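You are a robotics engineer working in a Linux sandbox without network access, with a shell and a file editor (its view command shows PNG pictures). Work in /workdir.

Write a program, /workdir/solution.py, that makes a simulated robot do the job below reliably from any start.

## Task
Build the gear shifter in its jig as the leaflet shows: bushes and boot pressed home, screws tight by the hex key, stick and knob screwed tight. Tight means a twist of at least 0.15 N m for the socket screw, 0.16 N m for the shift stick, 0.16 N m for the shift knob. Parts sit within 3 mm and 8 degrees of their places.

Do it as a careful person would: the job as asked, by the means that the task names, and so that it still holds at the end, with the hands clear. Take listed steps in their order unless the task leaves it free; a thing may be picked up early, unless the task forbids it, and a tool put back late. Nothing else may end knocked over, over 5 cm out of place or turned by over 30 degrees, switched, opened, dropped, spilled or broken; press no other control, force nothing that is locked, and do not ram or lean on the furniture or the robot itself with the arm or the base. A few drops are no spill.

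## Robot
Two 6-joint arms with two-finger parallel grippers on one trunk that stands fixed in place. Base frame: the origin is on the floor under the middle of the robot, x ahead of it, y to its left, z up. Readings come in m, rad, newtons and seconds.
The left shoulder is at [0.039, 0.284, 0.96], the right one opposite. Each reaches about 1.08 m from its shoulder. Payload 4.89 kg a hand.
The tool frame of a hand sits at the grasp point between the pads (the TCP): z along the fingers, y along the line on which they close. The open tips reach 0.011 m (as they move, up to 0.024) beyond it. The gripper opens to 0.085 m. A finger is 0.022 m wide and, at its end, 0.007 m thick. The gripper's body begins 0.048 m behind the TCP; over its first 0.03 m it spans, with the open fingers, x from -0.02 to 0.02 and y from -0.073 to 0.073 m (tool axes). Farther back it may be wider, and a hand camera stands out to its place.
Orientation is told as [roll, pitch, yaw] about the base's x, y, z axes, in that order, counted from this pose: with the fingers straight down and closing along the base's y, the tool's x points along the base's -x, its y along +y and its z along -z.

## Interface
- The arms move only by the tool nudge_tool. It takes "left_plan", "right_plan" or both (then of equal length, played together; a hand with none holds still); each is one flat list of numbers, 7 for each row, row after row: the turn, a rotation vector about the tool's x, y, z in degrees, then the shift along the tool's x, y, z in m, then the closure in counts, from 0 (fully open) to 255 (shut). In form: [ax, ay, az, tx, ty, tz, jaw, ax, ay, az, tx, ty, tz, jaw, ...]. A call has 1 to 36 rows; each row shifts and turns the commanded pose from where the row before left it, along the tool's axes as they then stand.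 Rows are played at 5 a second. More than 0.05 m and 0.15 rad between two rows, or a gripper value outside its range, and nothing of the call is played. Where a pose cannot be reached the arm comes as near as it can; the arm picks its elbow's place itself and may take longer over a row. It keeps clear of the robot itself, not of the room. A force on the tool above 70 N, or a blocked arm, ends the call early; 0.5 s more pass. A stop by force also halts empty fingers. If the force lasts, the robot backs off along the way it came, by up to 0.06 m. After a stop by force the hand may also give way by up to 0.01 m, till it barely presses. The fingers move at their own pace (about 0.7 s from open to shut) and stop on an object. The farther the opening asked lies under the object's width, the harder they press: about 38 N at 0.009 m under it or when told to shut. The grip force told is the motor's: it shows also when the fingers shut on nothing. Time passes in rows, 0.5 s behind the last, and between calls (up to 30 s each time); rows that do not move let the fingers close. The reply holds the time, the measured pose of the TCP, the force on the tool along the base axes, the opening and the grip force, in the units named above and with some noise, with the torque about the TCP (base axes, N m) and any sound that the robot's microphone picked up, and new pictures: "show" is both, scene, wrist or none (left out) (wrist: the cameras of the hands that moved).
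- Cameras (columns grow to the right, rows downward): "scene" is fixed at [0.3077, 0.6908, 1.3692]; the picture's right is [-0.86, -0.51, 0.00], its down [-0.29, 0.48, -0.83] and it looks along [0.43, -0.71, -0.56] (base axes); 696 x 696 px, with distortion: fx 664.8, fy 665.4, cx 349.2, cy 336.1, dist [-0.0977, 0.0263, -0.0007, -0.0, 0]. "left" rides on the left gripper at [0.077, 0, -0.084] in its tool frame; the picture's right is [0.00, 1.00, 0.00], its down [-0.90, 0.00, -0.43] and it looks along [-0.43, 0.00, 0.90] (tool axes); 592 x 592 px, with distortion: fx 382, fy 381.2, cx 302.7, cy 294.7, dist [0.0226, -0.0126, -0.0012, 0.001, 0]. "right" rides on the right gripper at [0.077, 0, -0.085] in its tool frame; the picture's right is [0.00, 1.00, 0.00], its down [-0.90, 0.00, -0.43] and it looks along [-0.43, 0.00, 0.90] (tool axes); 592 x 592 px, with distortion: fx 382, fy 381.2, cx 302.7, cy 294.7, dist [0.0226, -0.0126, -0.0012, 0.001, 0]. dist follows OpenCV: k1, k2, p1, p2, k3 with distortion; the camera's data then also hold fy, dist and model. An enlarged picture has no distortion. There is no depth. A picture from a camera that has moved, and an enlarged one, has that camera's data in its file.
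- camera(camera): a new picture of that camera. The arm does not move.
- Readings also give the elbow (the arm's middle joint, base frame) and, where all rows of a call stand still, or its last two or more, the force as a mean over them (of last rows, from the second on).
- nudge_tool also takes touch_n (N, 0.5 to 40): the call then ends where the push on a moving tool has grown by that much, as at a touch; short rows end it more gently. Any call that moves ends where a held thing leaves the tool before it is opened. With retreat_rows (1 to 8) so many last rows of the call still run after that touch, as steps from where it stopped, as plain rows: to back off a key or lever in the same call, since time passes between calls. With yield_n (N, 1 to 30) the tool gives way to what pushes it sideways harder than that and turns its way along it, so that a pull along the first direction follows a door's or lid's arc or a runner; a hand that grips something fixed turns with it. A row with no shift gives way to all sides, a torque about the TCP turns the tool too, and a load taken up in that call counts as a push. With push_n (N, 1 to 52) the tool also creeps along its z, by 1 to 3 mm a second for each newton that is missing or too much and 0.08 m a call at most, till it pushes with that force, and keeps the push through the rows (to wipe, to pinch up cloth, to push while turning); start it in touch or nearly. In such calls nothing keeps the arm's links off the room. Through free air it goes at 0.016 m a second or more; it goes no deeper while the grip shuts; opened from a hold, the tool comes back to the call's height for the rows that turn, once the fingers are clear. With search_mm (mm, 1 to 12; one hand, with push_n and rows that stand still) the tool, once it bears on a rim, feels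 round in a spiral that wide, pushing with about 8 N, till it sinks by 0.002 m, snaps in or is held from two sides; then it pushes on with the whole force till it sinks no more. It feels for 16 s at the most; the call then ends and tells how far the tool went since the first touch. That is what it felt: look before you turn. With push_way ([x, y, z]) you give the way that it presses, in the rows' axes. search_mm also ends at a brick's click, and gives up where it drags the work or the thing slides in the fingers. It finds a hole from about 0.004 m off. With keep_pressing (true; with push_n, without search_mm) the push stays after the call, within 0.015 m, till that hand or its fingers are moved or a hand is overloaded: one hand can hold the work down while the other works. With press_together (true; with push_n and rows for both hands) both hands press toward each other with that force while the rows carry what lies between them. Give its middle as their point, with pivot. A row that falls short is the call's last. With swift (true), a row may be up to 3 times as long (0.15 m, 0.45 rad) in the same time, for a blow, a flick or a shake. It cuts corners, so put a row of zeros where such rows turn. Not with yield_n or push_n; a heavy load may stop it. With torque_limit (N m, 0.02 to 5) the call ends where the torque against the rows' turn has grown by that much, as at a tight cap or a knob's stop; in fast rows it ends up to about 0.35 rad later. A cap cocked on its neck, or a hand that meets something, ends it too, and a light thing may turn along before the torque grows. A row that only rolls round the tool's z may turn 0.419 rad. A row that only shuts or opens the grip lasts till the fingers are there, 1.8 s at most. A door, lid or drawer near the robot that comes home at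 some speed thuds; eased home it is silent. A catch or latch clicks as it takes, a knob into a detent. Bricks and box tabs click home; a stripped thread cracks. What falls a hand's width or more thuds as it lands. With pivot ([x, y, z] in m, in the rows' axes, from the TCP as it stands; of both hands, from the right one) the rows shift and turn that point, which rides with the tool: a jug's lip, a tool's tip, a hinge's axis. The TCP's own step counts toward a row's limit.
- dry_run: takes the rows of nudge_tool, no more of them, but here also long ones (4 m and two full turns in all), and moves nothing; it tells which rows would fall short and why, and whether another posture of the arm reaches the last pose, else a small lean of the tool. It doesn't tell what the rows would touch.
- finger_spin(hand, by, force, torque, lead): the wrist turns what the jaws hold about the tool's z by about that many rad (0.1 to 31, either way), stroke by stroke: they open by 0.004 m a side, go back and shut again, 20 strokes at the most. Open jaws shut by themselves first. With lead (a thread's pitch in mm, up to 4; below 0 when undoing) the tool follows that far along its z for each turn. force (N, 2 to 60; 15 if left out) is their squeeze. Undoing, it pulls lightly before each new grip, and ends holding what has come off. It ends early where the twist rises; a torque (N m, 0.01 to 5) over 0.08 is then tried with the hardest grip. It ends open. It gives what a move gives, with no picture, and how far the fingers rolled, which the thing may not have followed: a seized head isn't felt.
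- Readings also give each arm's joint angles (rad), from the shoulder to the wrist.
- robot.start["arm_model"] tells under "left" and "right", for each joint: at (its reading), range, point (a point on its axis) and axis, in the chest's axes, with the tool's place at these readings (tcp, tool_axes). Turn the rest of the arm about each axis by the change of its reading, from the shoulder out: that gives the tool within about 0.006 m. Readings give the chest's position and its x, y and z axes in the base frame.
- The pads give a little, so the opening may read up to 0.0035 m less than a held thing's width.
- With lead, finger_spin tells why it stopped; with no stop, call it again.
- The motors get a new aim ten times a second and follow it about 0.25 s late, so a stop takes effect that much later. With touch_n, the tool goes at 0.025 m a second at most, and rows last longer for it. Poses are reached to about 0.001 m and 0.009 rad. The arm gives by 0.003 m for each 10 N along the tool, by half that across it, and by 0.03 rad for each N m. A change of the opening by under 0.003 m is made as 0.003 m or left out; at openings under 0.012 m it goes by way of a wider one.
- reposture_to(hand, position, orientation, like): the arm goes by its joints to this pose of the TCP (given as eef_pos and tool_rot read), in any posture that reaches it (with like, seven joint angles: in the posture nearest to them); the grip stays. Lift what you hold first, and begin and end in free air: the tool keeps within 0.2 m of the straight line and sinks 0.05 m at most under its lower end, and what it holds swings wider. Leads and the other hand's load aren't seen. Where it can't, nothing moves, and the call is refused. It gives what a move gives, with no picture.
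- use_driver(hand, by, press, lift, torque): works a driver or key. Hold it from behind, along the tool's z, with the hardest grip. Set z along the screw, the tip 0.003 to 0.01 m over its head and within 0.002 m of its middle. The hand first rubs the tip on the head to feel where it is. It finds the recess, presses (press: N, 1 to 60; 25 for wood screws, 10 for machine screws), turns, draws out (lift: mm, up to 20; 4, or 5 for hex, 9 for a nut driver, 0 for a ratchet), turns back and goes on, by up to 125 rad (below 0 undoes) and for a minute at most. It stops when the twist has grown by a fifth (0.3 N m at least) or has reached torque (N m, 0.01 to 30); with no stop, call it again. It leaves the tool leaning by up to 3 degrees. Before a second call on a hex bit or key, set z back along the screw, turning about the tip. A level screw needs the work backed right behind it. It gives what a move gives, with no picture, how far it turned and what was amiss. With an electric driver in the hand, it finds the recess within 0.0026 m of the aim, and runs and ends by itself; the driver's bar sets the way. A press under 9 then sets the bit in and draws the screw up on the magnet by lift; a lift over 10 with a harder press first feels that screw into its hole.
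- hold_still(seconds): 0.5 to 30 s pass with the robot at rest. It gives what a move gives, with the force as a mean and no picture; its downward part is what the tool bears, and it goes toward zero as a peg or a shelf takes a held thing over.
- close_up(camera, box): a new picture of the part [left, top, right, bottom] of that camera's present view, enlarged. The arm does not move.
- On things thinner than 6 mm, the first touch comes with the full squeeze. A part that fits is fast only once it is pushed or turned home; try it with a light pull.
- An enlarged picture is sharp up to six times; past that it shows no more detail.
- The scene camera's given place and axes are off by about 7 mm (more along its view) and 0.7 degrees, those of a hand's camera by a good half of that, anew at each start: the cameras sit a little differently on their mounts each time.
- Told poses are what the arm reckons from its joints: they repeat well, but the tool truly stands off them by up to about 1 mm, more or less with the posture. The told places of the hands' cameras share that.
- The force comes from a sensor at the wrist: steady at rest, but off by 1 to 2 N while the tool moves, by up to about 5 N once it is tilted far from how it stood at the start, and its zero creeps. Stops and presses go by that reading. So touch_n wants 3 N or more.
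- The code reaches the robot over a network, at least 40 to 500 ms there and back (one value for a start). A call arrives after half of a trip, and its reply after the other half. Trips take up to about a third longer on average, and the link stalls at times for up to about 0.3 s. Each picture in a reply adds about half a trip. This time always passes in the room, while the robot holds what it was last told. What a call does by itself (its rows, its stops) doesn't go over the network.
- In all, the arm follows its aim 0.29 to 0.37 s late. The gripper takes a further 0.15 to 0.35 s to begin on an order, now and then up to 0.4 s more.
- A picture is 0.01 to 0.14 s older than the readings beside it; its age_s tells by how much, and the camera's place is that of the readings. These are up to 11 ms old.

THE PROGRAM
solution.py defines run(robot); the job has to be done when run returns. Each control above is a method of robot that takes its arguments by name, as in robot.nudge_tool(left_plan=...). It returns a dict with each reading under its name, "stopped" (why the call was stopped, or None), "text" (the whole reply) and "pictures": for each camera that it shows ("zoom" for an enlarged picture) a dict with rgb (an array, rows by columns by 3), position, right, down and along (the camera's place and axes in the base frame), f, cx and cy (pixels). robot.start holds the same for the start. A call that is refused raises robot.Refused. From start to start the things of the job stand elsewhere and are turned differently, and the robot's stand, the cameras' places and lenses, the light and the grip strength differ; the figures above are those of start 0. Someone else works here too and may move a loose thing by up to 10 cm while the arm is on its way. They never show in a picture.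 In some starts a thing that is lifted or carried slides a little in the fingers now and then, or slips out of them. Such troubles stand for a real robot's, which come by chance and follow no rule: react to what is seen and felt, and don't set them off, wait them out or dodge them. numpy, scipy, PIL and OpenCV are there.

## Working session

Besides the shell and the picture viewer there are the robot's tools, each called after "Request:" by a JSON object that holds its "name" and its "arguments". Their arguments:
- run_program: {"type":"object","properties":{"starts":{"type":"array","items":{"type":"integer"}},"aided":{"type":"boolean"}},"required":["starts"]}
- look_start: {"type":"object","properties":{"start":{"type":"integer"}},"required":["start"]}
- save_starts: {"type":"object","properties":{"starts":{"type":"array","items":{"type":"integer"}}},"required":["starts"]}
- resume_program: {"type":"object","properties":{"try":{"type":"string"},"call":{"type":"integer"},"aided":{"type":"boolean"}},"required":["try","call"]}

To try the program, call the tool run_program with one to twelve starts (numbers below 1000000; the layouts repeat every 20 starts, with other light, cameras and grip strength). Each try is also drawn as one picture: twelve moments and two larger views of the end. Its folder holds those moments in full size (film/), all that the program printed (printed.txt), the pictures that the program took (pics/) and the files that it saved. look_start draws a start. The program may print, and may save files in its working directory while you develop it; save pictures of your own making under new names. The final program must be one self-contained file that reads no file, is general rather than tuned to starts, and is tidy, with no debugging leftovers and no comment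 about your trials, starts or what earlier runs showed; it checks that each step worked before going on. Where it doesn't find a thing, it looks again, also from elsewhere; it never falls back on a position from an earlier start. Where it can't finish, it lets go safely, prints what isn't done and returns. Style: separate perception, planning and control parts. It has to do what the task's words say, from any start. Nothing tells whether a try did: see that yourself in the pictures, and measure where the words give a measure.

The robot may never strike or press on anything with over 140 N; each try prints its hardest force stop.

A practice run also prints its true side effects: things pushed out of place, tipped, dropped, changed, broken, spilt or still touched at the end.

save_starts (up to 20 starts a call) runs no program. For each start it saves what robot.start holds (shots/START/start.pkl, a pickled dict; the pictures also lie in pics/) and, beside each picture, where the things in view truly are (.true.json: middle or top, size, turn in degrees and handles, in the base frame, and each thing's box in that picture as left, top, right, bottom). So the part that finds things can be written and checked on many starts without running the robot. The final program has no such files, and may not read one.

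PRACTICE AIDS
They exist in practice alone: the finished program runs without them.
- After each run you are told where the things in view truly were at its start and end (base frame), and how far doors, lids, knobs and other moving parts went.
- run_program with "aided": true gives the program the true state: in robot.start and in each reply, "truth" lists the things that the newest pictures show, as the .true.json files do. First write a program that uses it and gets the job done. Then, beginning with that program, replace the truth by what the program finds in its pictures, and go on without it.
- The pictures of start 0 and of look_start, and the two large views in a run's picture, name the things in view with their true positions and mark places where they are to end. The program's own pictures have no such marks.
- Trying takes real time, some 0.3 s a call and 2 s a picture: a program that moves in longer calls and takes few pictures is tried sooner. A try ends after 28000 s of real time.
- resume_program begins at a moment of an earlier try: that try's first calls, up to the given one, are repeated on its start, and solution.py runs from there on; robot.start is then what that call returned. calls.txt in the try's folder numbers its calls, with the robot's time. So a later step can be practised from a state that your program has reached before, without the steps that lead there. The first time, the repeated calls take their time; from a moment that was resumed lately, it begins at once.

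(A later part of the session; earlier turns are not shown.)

```bash
cd /workdir && ls && wc -l src/*.py
```

```text
__pycache__
base.pkl
build.sh
core.py
d1.py
d2.py
dev.py
devlib.py
dl.py
droptest.py
dv.py
e1.py
e2.py
e3.py
e4.py
ed.py
jigs.py
kl.py
lg.sh
m1.py
m2.py
m3.py
m4.py
m5.py
m6.py
meas.py
montage.py
pics
pm.py
replay.py
runs
shots
showtruth.py
smoke.py
sol_dev.py
sol_drop.py
solution.py
src
src_bak_ctx7
src_bak_ctx8
src_old1
src_old2
start0
t1.py
t10.py
t11.py
t12.py
t13.py
t2.py
t20.py
t21.py
t22.py
t23.py
t3.py
t30.py
t31.py
t32.py
t4.py
t40.py
t41.py
t42.py
t43.py
t5.py
t50.py
t51.py
t6.py
t7.py
t8.py
t9.py
view
vs.py
    96 src/10_geometry.py
   389 src/20_shapes.py
   654 src/30_perception.py
   500 src/40_planning.py
   300 src/50_control.py
   772 src/60_job.py
  2711 total
```

```bash
cd /workdir && cat src/60_job.py
```

```text
# ======================================================================================
# The job
# ======================================================================================


class Step(NamedTuple):
    """Where a thing belongs, in its carrier's axes, and how far above that it begins to enter."""
    kind: str
    seat: np.ndarray
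    entry: float
    slide: float = 0.0    # it is let go so far up, and slides the rest of the way down the lever

    @property
    def tolerance(self):
        """How far above its seat it may seem to be when it is in."""
        return 2 * SEAT_TOLERANCE if self.kind in ("boot", "knob") else SEAT_TOLERANCE

    @property
    def rise(self):
        return self.entry - self.slide + HOVER

    def goals(self, carrier):
        return turned_goals(shifted(carrier.pose @ self.seat, self.slide * UP), SHAPES[self.kind].period or 10 * DEG)


def leaflet_step(kind, z, entry, places=((0, 0),), slide=0):
    """The steps for the parts of a kind, from the places of their feet in the jig's axes, in mm."""
    return [Step(kind, upright(np.array([x, y, z]) * MM), entry * MM, slide * MM) for x, y in places]


STEPS = (leaflet_step("pin", -10, 10, PIN_PLACES) + leaflet_step("bush", -32.5, 11, BUSH_PLACES)
         + leaflet_step("cup", -5, 5) + leaflet_step("lever", -21.4, 31) + leaflet_step("cap", 10, 70)
         + leaflet_step("ring", 24.5, 55, slide=19) + leaflet_step("collar", 0, 80) + leaflet_step("plate", 31, 49)
         + leaflet_step("screw", 0, 39, SCREW_PLACES)
         + leaflet_step("boot", 39, 41) + leaflet_step("stick", 73.3, 7) + leaflet_step("knob", 147.5, 5))
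KEY_RETURN = Step("key", upright(np.array(dict(HOLDER_STOCK)["key"]) * MM), 30 * MM)


class Thread(NamedTuple):
    """A thread's pitch, how far it runs, the twist that makes it tight, and the twist that is aimed at."""
    pitch: float
    travel: float
    needed: float
    torque: float

    @property
    def sure(self):
        """A twist that is more than is needed, for all the sensor's noise."""
        return (self.needed + self.torque) / 2

    def angle(self, length):
        return 2 * np.pi * length / self.pitch

    def left(self, thing, seat):
        """How far a thing that began at this seat has yet to go."""
        return thing.local[2, 3] - seat[2, 3] + self.travel

    def run_down(self, thing, seat, angle):
        """Notes that a thing was turned on by an angle."""
        thing.local = shifted(thing.local, -min(self.pitch * angle / (2 * np.pi), self.left(thing, seat)) * UP)


THREADS = {"screw": Thread(1.25 * MM, 5.4 * MM, 0.15, 0.33), "stick": Thread(1.5 * MM, 6 * MM, 0.16, 0.24),
           "knob": Thread(1.5 * MM, 9 * MM, 0.16, 0.42)}
SOCKET_DEPTH = 4.5 * MM
WALL_X = 1.08
SURVEY_PLACES = (("left", 0.76, 0.10), ("left", 0.76, 0.36), ("right", 0.76, -0.38), ("right", 0.76, -0.12))
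OVERVIEW_SHIFTS = ((0, 0), (-0.05, 0.07), (0.05, -0.07))
SURE_SCORE = 0.45
LEAST_SCORE = 0.2
SEEN_SUPPORT = 0.35
SURE_SUPPORT = 0.5
HOVER = 7 * MM
SEAT_TOLERANCE = 1.5 * MM
ATTEMPTS = 5
KEY_TOUCH = 3.5
KEY_PUSH = 4
KEY_PLAY = 3 * DEG
KEY_SHARE = 0.7 * MM    # the last stretch of a screw's thread, which is left to the key


def box_round(thing, margin):
    corners = apply(thing.pose, thing.shape.corners)
    return box_corners(*zip(corners.min(0) - (margin, margin, 0), corners.max(0) + (margin, margin, 0)))


class Bench:
    """What is known of the things on the bench."""

    def __init__(self):
        self.things, self.missing, self.jig, self.holder = [], [], None, None
        self.keep_outs = [Thing("wall", upright((WALL_X, 0, BENCH_HEIGHT)))]

    def others(self, *without):
        return [thing for top in self.things for thing in top.family() if thing not in without]

    def obstacles(self, *without):
        return self.others(*without) + self.keep_outs

    def fixtures(self):
        """What stays on the bench to the end."""
        return [thing for thing in self.things if thing.kind not in GRIPS] + self.keep_outs

    def spare(self, kind):
        """A thing of this kind that is not built in yet; one that lies about comes first."""
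        things = [thing for thing in self.others() if thing.kind == kind and thing.carrier is not self.jig]
        return min(things, key=lambda thing: thing.carrier is not None, default=None)

    def loose(self):
        """The things of the job that lie about."""
        return [thing for thing in self.things if thing.kind in GRIPS]

    def seated(self, step, carrier):
        """The thing that is in the seat of this step, or None."""
        return next((thing for thing in carrier.riders if thing.kind == step.kind
                     and np.linalg.norm(thing.local[:2, 3] - step.seat[:2, 3]) < 8 * MM), None)

    def seat_under(self, thing):
        """The free seat right under a thing, as (step, carrier), or None."""
        seats = [(Step(kind, upright(np.array(place) * MM), 0), self.holder) for kind, place in HOLDER_STOCK]
        return next(((step, carrier) for step, carrier in seats + [(step, self.jig) for step in STEPS]
                     if step.kind == thing.kind and not self.seated(step, carrier)
                     and np.linalg.norm((carrier.pose @ step.seat - thing.pose)[:2, 3]) < 10 * MM), None)

    def lose(self, thing):
        self.forget(thing)
        if thing not in self.missing:
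            self.missing.append(thing)

    def forget(self, thing):
        thing.ride_on(None)
        if thing in self.things:
            self.things.remove(thing)

    def enter(self, thing, carrier=None):
        """Notes that a thing is on this carrier, or by itself."""
        self.forget(thing)
        thing.ride_on(carrier)
        if carrier is None:
            self.things.append(thing)


class Eyes:
    """Moves the hands' cameras to where they see what is asked for."""

    def __init__(self, arms, bench):
        self.arms, self.bench = arms, bench
        self.shifts = itertools.cycle(OVERVIEW_SHIFTS)
        self.first_views, self.first_shift, self.first_places = [], None, {}

    def overview(self, shift=None):
        """Pictures of the whole bench from above; each time from other places, unless their shift is given."""
        views, shift = [], shift or next(self.shifts)
        for side, *place in SURVEY_PLACES:
            arm = self.arms[side]
            arm.asked = FULL_OPENING
            arm.travel(within_reach(side, tool_pose((*np.add(place, shift), 1.12), (0, 2 * DEG, 0))), rest=1)
            views.append(arm.look())
        return views

    def survey(self):
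        """Finds everything on the bench, and how the cameras sit on their mounts."""
        bench = self.bench
        bench.things, bench.keep_outs[1:] = [], [Thing("clutter", upright((0.9, 0, BENCH_HEIGHT)))]
        self.first_shift = next(self.shifts)
        views = self.overview(self.first_shift)
        self.first_views = [copy.copy(view) for view in views]
        near_edge = detect_near_edge(views)
        for arm in self.arms.values():
            arm.optics.near_edge = near_edge
        bench.things += filter(None, [detect_leaflet(views)])
        bench.jig = self.pick_out("jig", views)
        bench.holder = self.pick_out("holder", views)
        for side in ("right", "left"):
            self.calibrate(self.arms[side])
        bench.forget(bench.holder)
        bench.holder = self.pick_out("holder", views)
        doubtful = []
        for kind in LOOSE_KINDS:
            finds = detect(views, kind, bench.others())
            if finds and finds[0][0] > SURE_SCORE and kind != "lever":
                bench.enter(finds[0][1])
            else:
                doubtful.append(kind)
        for kind in doubtful:
            if not (self.find(kind, views) or self.find(kind, self.overview())):
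                raise Trouble(f"the {kind} can't be found")
        del bench.keep_outs[1:]
        self.first_places = {thing: thing.middle for thing in bench.others() if thing.kind != "leaflet"}

    def pick_out(self, kind, views):
        """Finds one of the big things in the overview."""
        finds = detect(views, kind, self.bench.others())
        if not finds or finds[0][0] < SEEN_SUPPORT:
            raise Trouble(f"the {kind} can't be found")
        self.bench.enter(finds[0][1])
        return finds[0][1]

    def calibrate(self, arm):
        """Finds how a hand's camera sits on its mount, from pictures of the jig from several sides."""
        jig, views = self.bench.jig, []
        for pose in viewpoints(arm.side, jig.pose[:3, 3], 0.22, self.bench.obstacles(), 5):
            arm.travel(pose)
            views.append(arm.close_up(apply(jig.pose, box_corners((-85, 85), (-45, 45), (-22, 0)) * MM)))
        arm.optics.correction = calibrated(views, jig, self.bench.others())
        arm.optics.jig_pose = jig.pose

    def arm_for(self, point):
        """The arm that has a point nearer, or the one that is out anyway if it makes little difference."""
        def effort(arm):
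            return np.linalg.norm(point - SHOULDERS[arm.side]) + 0.15 * np.linalg.norm(point - arm.pose[:3, 3])

        return min(self.arms.values(), key=effort)

    def views_round(self, point, distance, count, box=None, slant=0.0):
        """Pictures of a place from several sides, one after the other; enlarged to a box if one is given."""
        arm = self.arm_for(point)
        arm.asked = FULL_OPENING
        for pose in viewpoints(arm.side, point, distance, self.bench.obstacles(), count, slant):
            arm.travel(pose)
            yield arm.look() if box is None else arm.close_up(box)

    def find(self, kind, views, earlier=None):
        """Searches these views for a thing that may rest in any way. Tells whether it was found.

        With earlier views from the same places, it is sought only where something has changed.
        """
        known, paint = self.bench.others(), SHAPES[kind].paint
        if earlier:
            moved = [thing for thing in known if np.linalg.norm(thing.middle - self.first_places.get(thing, 0)) > 4 * MM]
            masks = [foreign(view, moved, paint) & changed(view, before) for view, before in zip(views, earlier)]
            finds = [find for find in detect_fallen(views, masks, kind, known) if find[0] > LEAST_SCORE / 2]
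        else:
            finds = detect(views, kind, known)[:1] + detect_fallen(views, [foreign(view, known, paint) for view in views], kind, known)
            finds = [find for find in finds if find[0] > LEAST_SCORE]
        tried, fits = [], [(SEEN_SUPPORT, None)]
        for thing in best_first(finds):
            if len(tried) < 4 and fits[-1][0] < SURE_SUPPORT and all(np.linalg.norm(thing.middle - place) > 20 * MM for place in tried):
                tried.append(thing.middle)
                fits.append((self.inspect(thing), thing))
                self.bench.forget(thing)
        best = best_first(fits)[0]
        if best:
            self.bench.enter(best)
        return best is not None

    def inspect(self, thing):
        """Looks from several sides how a thing rests, and notes that. Returns how sure it is that it is there."""
        self.bench.enter(thing)
        slant = 45 * DEG if thing.kind == "lever" and tilt_of(thing.pose) < 20 * DEG else 0.0
        reach = np.linalg.norm(thing.shape.corners - thing.shape.middle, axis=1).max() + 15 * MM
        box = thing.middle + box_corners((-reach, reach), (-reach, reach), (0,))
        views = list(self.views_round(thing.middle, 0.22, 3, np.vstack([box, box_round(thing, 0)]), slant))
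        return fit_resting(views, thing, self.bench.others()) if views else 0.0

    def finds_seated(self, thing, step, carrier):
        """Looks whether a thing is in a seat. If so, notes that and returns True."""
        thing.pose = carrier.pose @ step.seat
        self.bench.enter(thing, carrier)
        heights, travel = [], THREADS[thing.kind].travel if thing.kind in THREADS and carrier is self.bench.jig else 0.0
        for view in self.views_round(thing.middle, 0.22, 2, box_round(thing, 40 * MM)):
            self.refit(view, carrier)
            heights.append(self.height_over(view, thing, 10 * MM, -travel))
        if heights and max(heights) <= step.tolerance:
            thing.pose = shifted(thing.pose, min(np.mean(heights), 0) * UP)
            return True
        self.bench.forget(thing)
        return False

    def search_for(self, thing):
        """Finds a missing thing: in the seat that it was over, near its last place, or anywhere on the bench."""
        bench, seat = self.bench, self.bench.seat_under(thing)
        views = list(self.views_round(thing.middle * (1, 1, 0) + BENCH_HEIGHT * UP, 0.32, 2))
        if views and seat and seat[1] is bench.holder and match_outline(views[0], bench.holder, 5 * MM)[0] < LEAST_SCORE:
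            home_in(views[0], bench.holder, 0.11, 30 * DEG)
        if not (seat and self.finds_seated(thing, *seat)
                or self.find(thing.kind, self.overview(self.first_shift), self.first_views)
                or self.find(thing.kind, views) or self.find(thing.kind, self.overview())):
            raise Trouble(f"the {thing.kind} can't be found")
        bench.missing.remove(thing)

    def take_stock(self):
        """Looks whether the loose things are still where they were."""
        views = self.overview()
        for thing in self.bench.loose():
            if likeness(views, [view.on_bench for view in views], thing, self.bench.others()) < LEAST_SCORE:
                self.bench.lose(thing)

    def sight(self, arm, thing):
        """Takes a close look at a thing from where the hand is. Tells whether it is there."""
        others, known = self.bench.others(), thing.pose
        view = arm.close_up(box_round(thing, 30 * MM if thing.carrier else 15 * MM))
        if thing.carrier:
            home_in(view, thing.carrier, 8 * MM, 1.5 * DEG, others)
            refine([view], thing.carrier, (3, 3, 0.3, 0.05, 0.05, 1), others)
            home_in(view, thing, 2 * MM, 5 * DEG, others)
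            return refine([view], thing, STOCK_SLACK, others) > SEEN_SUPPORT
        if thing.kind == "lever":
            search(view, thing, [known], 3 * MM, others)
            support = refine([view], thing, (2, 2, 0.3, 0.05, 0.05, 0.5), others)
        else:
            home_in(view, thing, 12 * MM, 6 * DEG, others)
            support = refine([view], thing, RESTING_SLACK, others)
        if support < SEEN_SUPPORT:
            thing.pose = known
        return support >= SEEN_SUPPORT

    def refit(self, view, carrier):
        """Corrects the pose of the jig or the holder for the small errors of the arm in its present posture."""
        if carrier is self.bench.jig:
            carrier.pose = view.optics.jig_pose
        level = upright((*carrier.pose[:2, 3], BENCH_HEIGHT - carrier.shape.corners[:, 2].min()), yaw_of(carrier.pose))
        refine([view], carrier, (1, 1, 0.4, 0.1, 0.1, 0.3), self.bench.others(), expected=level)

    def sight_load(self, arm, carrier, point):
< truncated lines 316-475 >
...als)

    def set_down(self, arm, goals):
        """Puts the held thing on the bench in one of these poses, and looks how it then rests."""
        thing = arm.load
        self.lower(arm, self.hover(arm, goals, RELAY_RISE, None))
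        arm.release()
        self.leave_lying(arm, thing)

    # ---- Putting in

    def hover(self, arm, goals, rise, carrier):
        """Brings the held thing over the best of the goals and looks. Returns that goal as it then is."""
        base, tools = np.eye(4) if carrier is None else carrier.pose, goals @ inverse(arm.hold)
        costs = Relief(self.bench.obstacles(arm.load), goals[0][:3, 3]).costs(arm.side, tools, arm.grip.skin(3.5), rise)
        best = (costs if np.isfinite(costs.min()) else posture(arm.side, tools).stretch).argmin()
        arm.travel(shifted(tools[best], rise * UP))
        self.eyes.sight_load(arm, carrier, goals[best][:3, 3] + (rise - HOVER) * UP)
        return goals[best] if carrier is None else carrier.pose @ inverse(base) @ goals[best]

    def lower(self, arm, goal):
        """Lets the held thing down onto a goal until it bears. Returns how far above the goal it is."""
        tool = goal @ inverse(arm.hold)
        arm.slide(shifted(tool, (arm.pose[2, 3] - tool[2, 3] - 2 * MM) * UP))
        arm.feel_to(shifted(tool, -3 * MM * UP))
        return arm.load.pose[2, 3] - goal[2, 3]

    def work_in(self, arm, goal):
        """Feels for the way in with a thing that bears on a rim. Returns how far above the goal it ends."""
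        thing, before = arm.load, arm.load.pose[2, 3]
        if thing.kind == "lever":
            for angle in np.array([-12, 24, -42, 60, -30]) * DEG:
                arm.swing(thing.pose[:3, 3], angle, push_n=5, torque_limit=0.15)
                if thing.pose[2, 3] < before - 2 * MM:
                    break
        if thing.pose[2, 3] > before - 2 * MM:
            arm.play([], rest=5, push_n=10, search_mm=3)
        arm.feel_to(shifted(arm.pose, (goal[2, 3] - thing.pose[2, 3] - 3 * MM) * UP))
        return thing.pose[2, 3] - goal[2, 3]

    def insert(self, arm, step, carrier):
        """Brings the held thing down into its seat, and keeps hold of it."""
        for _ in range(3):
            goal = self.hover(arm, step.goals(carrier), step.rise, carrier)
            height = self.lower(arm, goal)
            for _ in range(2):
                if height > step.tolerance:
                    height = self.work_in(arm, goal)
            if height <= step.tolerance:
                return
            arm.rise(step.rise - height)
        raise Trouble(f"the {step.kind} doesn't go in")

    def let_go(self, arm, step, carrier):
        """Leaves the held thing in its seat, and looks whether it stays there."""
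        thing, seat = arm.load, carrier.pose @ step.seat
        arm.release()
        thing.pose = upright(seat[:3, 3], yaw_of(seat if thing.shape.period else thing.pose))
        self.bench.enter(thing, carrier)
        arm.rise(30 * MM)
        height = self.eyes.height_over(arm.close_up(box_round(thing, 20 * MM)), thing, step.entry + HOVER)
        if step.tolerance < height <= step.slide + step.tolerance:
            height = self.press(thing, 10)
        if height > step.tolerance:
            raise Lost(thing, "is not seen in its seat")

    def planner_for(self, thing, step, carrier):
        return lambda others, sides: plan_transfer(thing, step.goals(carrier), step.rise, others, sides)

    def mount(self, step, finish=None):
        """Fetches a thing and seats it in the jig; finish(arm) is done before it is let go. Returns the thing."""
        jig = self.bench.jig
        if not self.bench.seated(step, jig):
            thing = self.bench.spare(step.kind)
            planner = self.planner_for(thing, step, jig)
            self.make_room(thing, planner)
            arm = self.fetch(thing, planner)
            self.insert(arm, step, jig)
            if finish:
                finish(arm)
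            self.let_go(arm, step, jig)
        return self.bench.seated(step, jig)

    def prepare(self):
        """Moves the loose parts that the growing shifter would hem in, while they can still be taken."""
        built = []
        for step in STEPS:
            thing, jig = self.bench.spare(step.kind), self.bench.jig
            planner = self.planner_for(thing, step, jig)
            if step.kind in LOOSE_KINDS and not planner(built + self.bench.fixtures(), tuple(SHOULDERS)):
                self.make_room(thing, planner, built)
            built.append(Thing(step.kind, jig.pose @ step.seat))

    def press(self, thing, force):
        """Presses with the fingertips on a thing's top, on both sides of the lever if it sits round that.

        Returns how far above its seat the thing then is.
        """
        opening = 0.0 if thing.kind == "bush" else 17 * MM
        for arm in sorted(self.arms.values(), key=lambda arm: np.linalg.norm(arm.pose[:3, 3] - thing.top)):
            pose = plan_press(arm.side, thing.top, opening, self.bench.obstacles(thing))
            if pose is not None:
                break
        else:
            raise Trouble(f"the {thing.kind} is out of the fingertips' reach")
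        arm.rise(25 * MM)
        arm.move_jaws(opening)
        arm.travel(shifted(pose, 24 * MM * UP))
        arm.feel_to(shifted(pose, -4 * MM * UP))
        arm.push(force, 10)
        height = arm.pose[2, 3] - pose[2, 3]
        arm.rise(30 * MM)
        return height

    def snaps(self):
        return sum(arm.snaps for arm in self.arms.values())

    def press_home(self, step):
        """Seats a thing that has to snap in. If it doesn't under the hand that brings it, presses on its top."""
        snaps = self.snaps()
        thing = self.mount(step, (lambda arm: arm.push(32, 10)) if step.kind == "boot" else None)
        for force in (42, 52):
            if self.snaps() > snaps:
                return
            height = self.press(thing, force)
        if self.snaps() == snaps and height > SEAT_TOLERANCE:
            raise Trouble(f"the {thing.kind} doesn't go home")

    # ---- Turning by hand

    def twirl(self, thing, step, angle, torque):
        """Turns a thing down its thread, stroke by stroke, by this angle or until the twist has reached the torque.

        Returns the arm and the highest twist.
        """
        thread, highest, stalls = THREADS[thing.kind], 0.0, 0
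        sinking = min(thread.left(thing, step.seat), angle / thread.angle(1.0))
        plan = plan_twirl(thing, sinking, self.bench.obstacles(thing))
        if plan is None:
            raise Trouble(f"the {thing.kind} is out of the fingers' reach")
        arm, grasp = self.arms[plan.side], inverse(thing.pose) @ plan.stroke.start
        opening = arm.asked = (plan.grip.width + 2 * plan.gap) * MM
        clear = thing.shape.height - min(plan.grip.lowest) * MM + 18 * MM
        arm.travel(within_reach(arm.side, shifted(plan.stroke.start, 55 * MM * UP)))
        self.eyes.refit(arm.close_up(box_round(thing, 40 * MM)), self.bench.jig)
        arm.travel(within_reach(arm.side, shifted(thing.pose @ grasp, clear * UP)), rest=0)
        arm.feel_to(thing.pose @ grasp, 4 * MM)
        while True:
            if not arm.pinch(plan.grip):
                arm.move_jaws(opening)
                raise Lost(thing, "can't be gripped on its thread")
            turned, twist = arm.wind(thing.middle, min(plan.stroke.angle, angle), 3, torque)
            arm.move_jaws(opening)
            thread.run_down(thing, step.seat, turned)
            angle, highest, stalls = angle - max(turned, 20 * DEG), max(highest, twist), stalls + (twist > thread.needed)
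            if twist >= torque or stalls == 3 or angle < 20 * DEG:
                arm.rise(clear)
                return arm, highest
            arm.play(arc(turned_about(thing.pose @ grasp, thing.middle, -UP * turned), thing.middle, -turned))

    def run_in(self, step):
        """Puts a screw in and runs it down by hand, short of its seat."""
        screw, thread = self.mount(step), THREADS["screw"]
        for _ in range(3):
            angle = thread.angle(thread.left(screw, step.seat) - KEY_SHARE)
            if angle < np.pi:
                break
            arm, _ = self.twirl(screw, step, angle, EASY_TWIST)
            view = arm.close_up(box_round(screw, 30 * MM))
            self.eyes.refit(view, self.bench.jig)
            height = self.eyes.height_over(view, screw, thread.travel - thread.left(screw, step.seat) + 1 * MM)
            if SEAT_TOLERANCE + 1 * MM < height < np.inf:
                screw.pose = shifted(screw.pose, height * UP)

    def screw_on(self, step):
        """Sets a thing on its thread and turns it until it is tight."""
        def catch_thread(arm):
            axis = arm.load.pose[:3, 3]
            room = room_to_turn(arm.side, arm.pose, axis, arm.grip.skin(4), self.bench.obstacles(arm.load))
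            arm.swing(axis, room, push_n=4, torque_limit=0.12)

        thing, thread = self.mount(step, catch_thread), THREADS[step.kind]
        _, twist = self.twirl(thing, step, thread.angle(2 * thread.travel), thread.torque)
        if twist <= thread.needed or thread.left(thing, step.seat) > thread.travel / 2:
            raise Trouble(f"the {thing.kind} doesn't get tight on its seat")

    # ---- The key

    def hand_with(self, thing):
        return next((arm for arm in self.arms.values() if arm.load is thing), None)

    def dip_key(self, arm, target, yaw, aside, deepest):
        """Looks, then lets the key down on the target, so far beside its middle, until it touches.

        Returns how far below the target's top the tip then is.
        """
        arm.travel(arm.holding(upright(target.top + KEY_HOVER * UP, yaw)))
        self.eyes.sight_key(arm, target)
        spot = upright(target.top, yaw) @ make_pose((0, aside, 0))
        arm.slide(arm.holding(shifted(spot, 13 * MM * UP)), 5 * MM)
        if not arm.feel_to(arm.holding(shifted(spot, 2 * MM * UP)), 1.5 * MM, KEY_TOUCH):
            arm.steer(spot[:3, 3])
            arm.feel_to(shifted(arm.aim, -(deepest + 2 * MM) * UP), 1.2 * MM, KEY_TOUCH)
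        return target.top[2] - arm.load.pose[2, 3]

    def gauge_key(self, arm, target, yaw):
        """Touches the rim of the target's hole, which tells how far the key sticks out. Tells whether that worked."""
        for _ in range(4):
            depth = self.dip_key(arm, target, yaw, 4.8 * MM, 4 * MM)
            arm.hold = arm.hold @ make_pose(depth * UP)
            if abs(depth) < 2.5 * MM:
                return True
        return False

    def ready_key(self, screws):
        """Has a hand hold the key well, over the first of these screws. Returns the arm and its stroke."""
        key, head = self.bench.spare("key"), screws[0].top
        for _ in range(3):
            arm = self.hand_with(key)
            if arm is None:
                self.stow_key()
                arm = self.fetch(key, lambda others, sides: plan_key_grasp(key, screws, others, sides))
            relief = Relief(self.bench.obstacles(key), head)
            stroke = plan_stroke(arm.side, arm.holding(upright(head)), head, arm.grip.skin(0), relief, KEY_STROKES)
            if np.isfinite(stroke.cost) and self.gauge_key(arm, screws[0], yaw_of(stroke.start @ arm.hold)):
                if apply(inverse(arm.hold), arm.grip.skin(0))[:, 2].min() < (arm.grip.lowest[0] + 8) * MM:
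                    return arm, stroke
            self.stow_key()
        raise Trouble("the key can't be brought to a screw")

    def tighten(self, steps):
        """Tightens the screw of the first of these steps; the key is held in a way that suits the others too."""
        screws, thread, trust = [self.bench.seated(step, self.bench.jig) for step in steps], THREADS["screw"], 0
        screw = screws[0]
        for _ in range(15):
            if trust <= 0:
                (arm, stroke), trust = self.ready_key(screws), 3
                yaw = yaw_of(stroke.start @ arm.hold)
            depth = self.dip_key(arm, screw, yaw, 0.0, SOCKET_DEPTH + 2.5 * MM)
            if depth > SOCKET_DEPTH / 2:
                arm.hold = arm.hold @ make_pose((depth - SOCKET_DEPTH) * UP)
            turned, twist = arm.wind(screw.top, stroke.angle + KEY_PLAY, KEY_PUSH, thread.torque) if depth > -1.2 * MM else (0, 0)
            entered = arm.load.pose[2, 3] < screw.top[2] - SOCKET_DEPTH / 2
            twist -= arm.draw_out(screw.top, SOCKET_DEPTH + 3 * MM)
            thread.run_down(screw, steps[0].seat, turned)
            if entered and twist >= thread.sure:
                if thread.left(screw, steps[0].seat) > thread.travel / 2:
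                    raise Trouble("a screw binds before it is home")
                return
            trust = trust - 1 if entered else 0
        raise Trouble("a screw doesn't get tight")

    def return_key(self, arm):
        """Tries to put the key, which is held by its handle, back into its hole in the holder."""
        key, holder = arm.load, self.bench.holder
        seat = holder.pose @ KEY_RETURN.seat
        bore, (goals, skews) = Thing("bore", seat), key_turns(seat, 10.0)
        costs = Relief(self.bench.obstacles(key), bore.top).costs(arm.side, arm.holding(goals), arm.grip.skin(3.5), 40 * MM)
        yaw = yaw_of(goals[(skews + (costs if np.isfinite(costs.min()) else 100 * posture(arm.side, arm.holding(goals)).stretch)).argmin()])
        for attempt in range(8):
            if attempt % 2 == 0:
                self.gauge_key(arm, bore, yaw)
            if self.dip_key(arm, bore, yaw, 0.0, 7 * MM) > 2.5 * MM:
                arm.feel_to(shifted(arm.aim, (seat[2, 3] - key.pose[2, 3] - 3 * MM) * UP), 2 * MM)
                if key.pose[2, 3] < seat[2, 3] + 8 * MM:
                    arm.release()
                    key.pose = upright(seat[:3, 3], yaw)
                    self.bench.enter(key, holder)
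                    arm.rise(45 * MM)
                    return

    def stow_key(self):
        """Stands the key in the holder, from the hand or from where it fell."""
        key, holder = self.bench.spare("key"), self.bench.holder
        if key.carrier is None:
            arm = self.hand_with(key)
            if arm is None:
                planner = self.planner_for(key, KEY_RETURN, holder)
                self.make_room(key, planner)
                arm = self.fetch(key, planner)
            if arm.grip == KEY_GRIP:
                self.return_key(arm)
            else:
                self.insert(arm, KEY_RETURN, holder)
                self.let_go(arm, KEY_RETURN, holder)
        if key.carrier is None:
            raise Trouble("the key doesn't go back into the holder")


def run(robot):
    builder = Builder(robot)
    try:
        builder.build()
        print("The shifter is built.")
    except (Trouble, robot.Refused) as trouble:
        print(f"Stopped, as {trouble}. Not done: {', '.join(builder.undone)}.")
    finally:
        builder.leave()
```

```bash
cd /workdir && sed -n 314,478p src/60_job.py
```

```text
    def sight_load(self, arm, carrier, point):
        """Looks how the held thing sits in the fingers, and where the carrier is that it is to go into."""
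        thing, others = arm.load, self.bench.others()
        surroundings = point + box_corners((-30, 30), (-30, 30), (0,)) * MM
        view = arm.close_up(np.vstack([surroundings, box_round(thing, 5 * MM)]))
        fit_in_hand(view, thing, arm.pose, others)
        arm.hold = inverse(arm.pose) @ thing.pose
        if carrier:
            self.refit(view, carrier)

    def sight_key(self, arm, target):
        """Looks where the tip of the held key is, and where the hole in the top of the target is."""
        key, others = arm.load, self.bench.others()
        view = arm.close_up(np.vstack([target.top + box_corners((-15, 15), (-15, 15), (-12, 0)) * MM, apply(key.pose, 30 * MM * UP)]))
        if fit_key_tip(view, key, others) > SEEN_SUPPORT:
            arm.hold = inverse(arm.pose) @ key.pose
        arm.carry_load()
        search(view, target, [target.pose], 3 * MM, others)
        refine([view], target, (0.5, 0.5, 0.01, 0.01, 0.01, 0.01), others)

    def height_over(self, view, thing, highest, lowest=0.0):
        """How far above its supposed pose a view shows a thing; infinite if it doesn't show it there."""
        height, score = fit_height(view, thing, lowest, highest, self.bench.others())
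        return height if score > LEAST_SCORE else np.inf


class Builder:
    """Does the steps of the leaflet, checks each, and does over what went wrong."""

    def __init__(self, robot):
        self.bench = Bench()
        self.arms = {side: Arm(robot, side, self.bench) for side in SHOULDERS}
        self.arms["left"].partner, self.arms["right"].partner = self.arms["right"], self.arms["left"]
        self.eyes = Eyes(self.arms, self.bench)
        self.undone = []

    def build(self):
        """Does the whole job; what it didn't get to stays in undone."""
        ways = {"bush": self.press_home, "screw": self.run_in, "boot": self.press_home,
                "stick": self.screw_on, "knob": self.screw_on}
        tasks = [("finding the parts", self.eyes.survey), ("laying out the parts", self.prepare)]
        screws = [step for step in STEPS if step.kind == "screw"]
        for step in STEPS:
            if step.kind == "boot":
                tasks += [("tightening a screw", functools.partial(self.tighten, screws[i:])) for i in range(len(screws))]
                tasks.append(("putting the key back", self.stow_key))
            tasks.append((f"fitting the {step.kind}", functools.partial(ways.get(step.kind, self.mount), step)))
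        self.undone = [name for name, _ in tasks]
        for _, task in tasks:
            self.persist(task)
            self.undone.pop(0)

    def persist(self, task):
        """Does a task. Where it goes wrong, puts things in order and takes it up again."""
        for attempt in range(ATTEMPTS):
            try:
                if attempt:
                    self.recover(thorough=attempt > 1)
                return task()
            except Trouble as trouble:
                print(f"{self.undone[0]}: {trouble}")
                if isinstance(trouble, Lost):
                    self.bench.lose(trouble.thing)
        raise Trouble("it goes wrong again and again")

    def recover(self, thorough):
        self.free_hands()
        if thorough and self.bench.loose():
            self.eyes.take_stock()
        while self.bench.missing:
            self.eyes.search_for(self.bench.missing[0])

    def free_hands(self):
        """Draws the hands back, and puts down what they hold."""
        for arm in self.arms.values():
            if not arm.parked:
                arm.rise(40 * MM)
            if arm.load is not None and arm.grip == KEY_GRIP:
                self.return_key(arm)
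            if arm.load is not None:
                self.set_down(arm, plan_set_down(arm.side, arm.load, arm.hold, arm.grip, self.bench.obstacles(arm.load)))

    def leave(self):
        """Ends with empty hands, clear of the bench."""
        for action in [self.free_hands] * bool(self.undone) + [arm.park for arm in self.arms.values()]:
            try:
                action()
            except Trouble as trouble:
                print(f"leaving: {trouble}")

    # ---- Picking up

    def fetch(self, thing, planner):
        """Picks a thing up in the way that planner(obstacles, sides) finds. Returns the arm."""
        plan = planner(self.bench.obstacles(thing), tuple(SHOULDERS))
        if plan is None:
            raise Trouble(f"the {thing.kind} is out of the fingers' reach")
        arm = self.arms[plan.side]
        arm.asked = FULL_OPENING
        arm.travel(within_reach(plan.side, shifted(plan.pick, LOOK_RISE * UP)))
        known = thing.pose
        if not self.eyes.sight(arm, thing):
            raise Lost(thing, "is not where it was")
        pick = thing.pose @ inverse(known) @ plan.pick
        moved = np.linalg.norm(pick[:3, 3] - plan.pick[:3, 3]) > 3 * MM or np.abs(pick - plan.pick).max() > 3 * DEG
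        plan = moved and planner(self.bench.obstacles(thing), (plan.side,)) or plan._replace(pick=pick)
        opening = arm.asked = min((plan.grip.width + 2 * plan.gap) * MM, FULL_OPENING)
        above = apply(thing.pose, thing.shape.corners)[:, 2].max() - plan.pick[2, 3] + 30 * MM
        arm.travel(within_reach(plan.side, shifted(plan.pick, above * UP)), rest=0)
        arm.feel_to(plan.pick, 5 * MM)
        if np.linalg.norm(arm.pose[:3, 3] - plan.pick[:3, 3]) > 2.5 * MM or not arm.seize(thing, plan.grip):
            arm.move_jaws(opening)
            arm.rise(above)
            raise Lost(thing, "could not be gripped")
        lift = lift_for(thing)
        self.bench.enter(thing)
        arm.rise(lift)
        aside = sidestep(arm.pose, arm.skin(), self.bench.obstacles(thing))
        if not np.allclose(aside, arm.pose):
            arm.slide(aside)
        return arm

    def make_room(self, thing, planner, extra=()):
        """Moves the thing, or a loose one next to it, until the planner finds a way past all and the extra things."""
        bench = self.bench
        for _ in range(6):
            if planner(bench.obstacles(thing) + list(extra), tuple(SHOULDERS)):
                return
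            neighbours = [other for other in bench.loose() if 0 < np.linalg.norm(other.middle - thing.middle) < 0.16]
            for mover in [thing] + sorted(neighbours, key=lambda other: np.linalg.norm(other.middle - thing.middle)):
                goals = plan_relay(mover, bench.obstacles(mover))
                if goals is not None and (mover is thing or plan_relay(thing, bench.obstacles(thing, mover)) is not None):
                    self.relay(mover, goals)
                    break
            else:
                self.shove(thing)
        raise Trouble(f"the {thing.kind} can't be laid so that it can be taken")

    def shove(self, thing):
        """Pushes a thing into the open with the fingertips, and looks how it then rests."""
        plan = thing.carrier is None and plan_shove(thing, self.bench.obstacles(thing))
        if not plan:
            raise Trouble(f"the {thing.kind} lies out of the fingers' reach")
        arm = self.arms[plan.side]
        arm.move_jaws(0)
        arm.travel(within_reach(arm.side, shifted(plan.start, 30 * MM * UP)))
        if arm.feel_to(plan.start, force=5):
            arm.rise(1 * MM)
        arm.feel_to(shifted(arm.pose, plan.way), 5 * MM, force=6)
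        thing.pose = shifted(thing.pose, (arm.pose - plan.start)[:3, 3] * (1, 1, 0) - 5 * MM * unit(plan.way))
        self.leave_lying(arm, thing)

    def leave_lying(self, arm, thing):
        """Takes the hand off a thing, and looks how that rests."""
        arm.rise(30 * MM)
        if self.eyes.inspect(thing) < SEEN_SUPPORT:
            raise Lost(thing, "did not stay where it was put")

    def relay(self, thing, goals):
        """Moves a thing to where it can be taken in a better way."""
        self.set_down(self.fetch(thing, lambda others, sides: plan_transfer(thing, goals, RELAY_RISE, others, sides)), goals)

    def set_down(self, arm, goals):
        """Puts the held thing on the bench in one of these poses, and looks how it then rests."""
```

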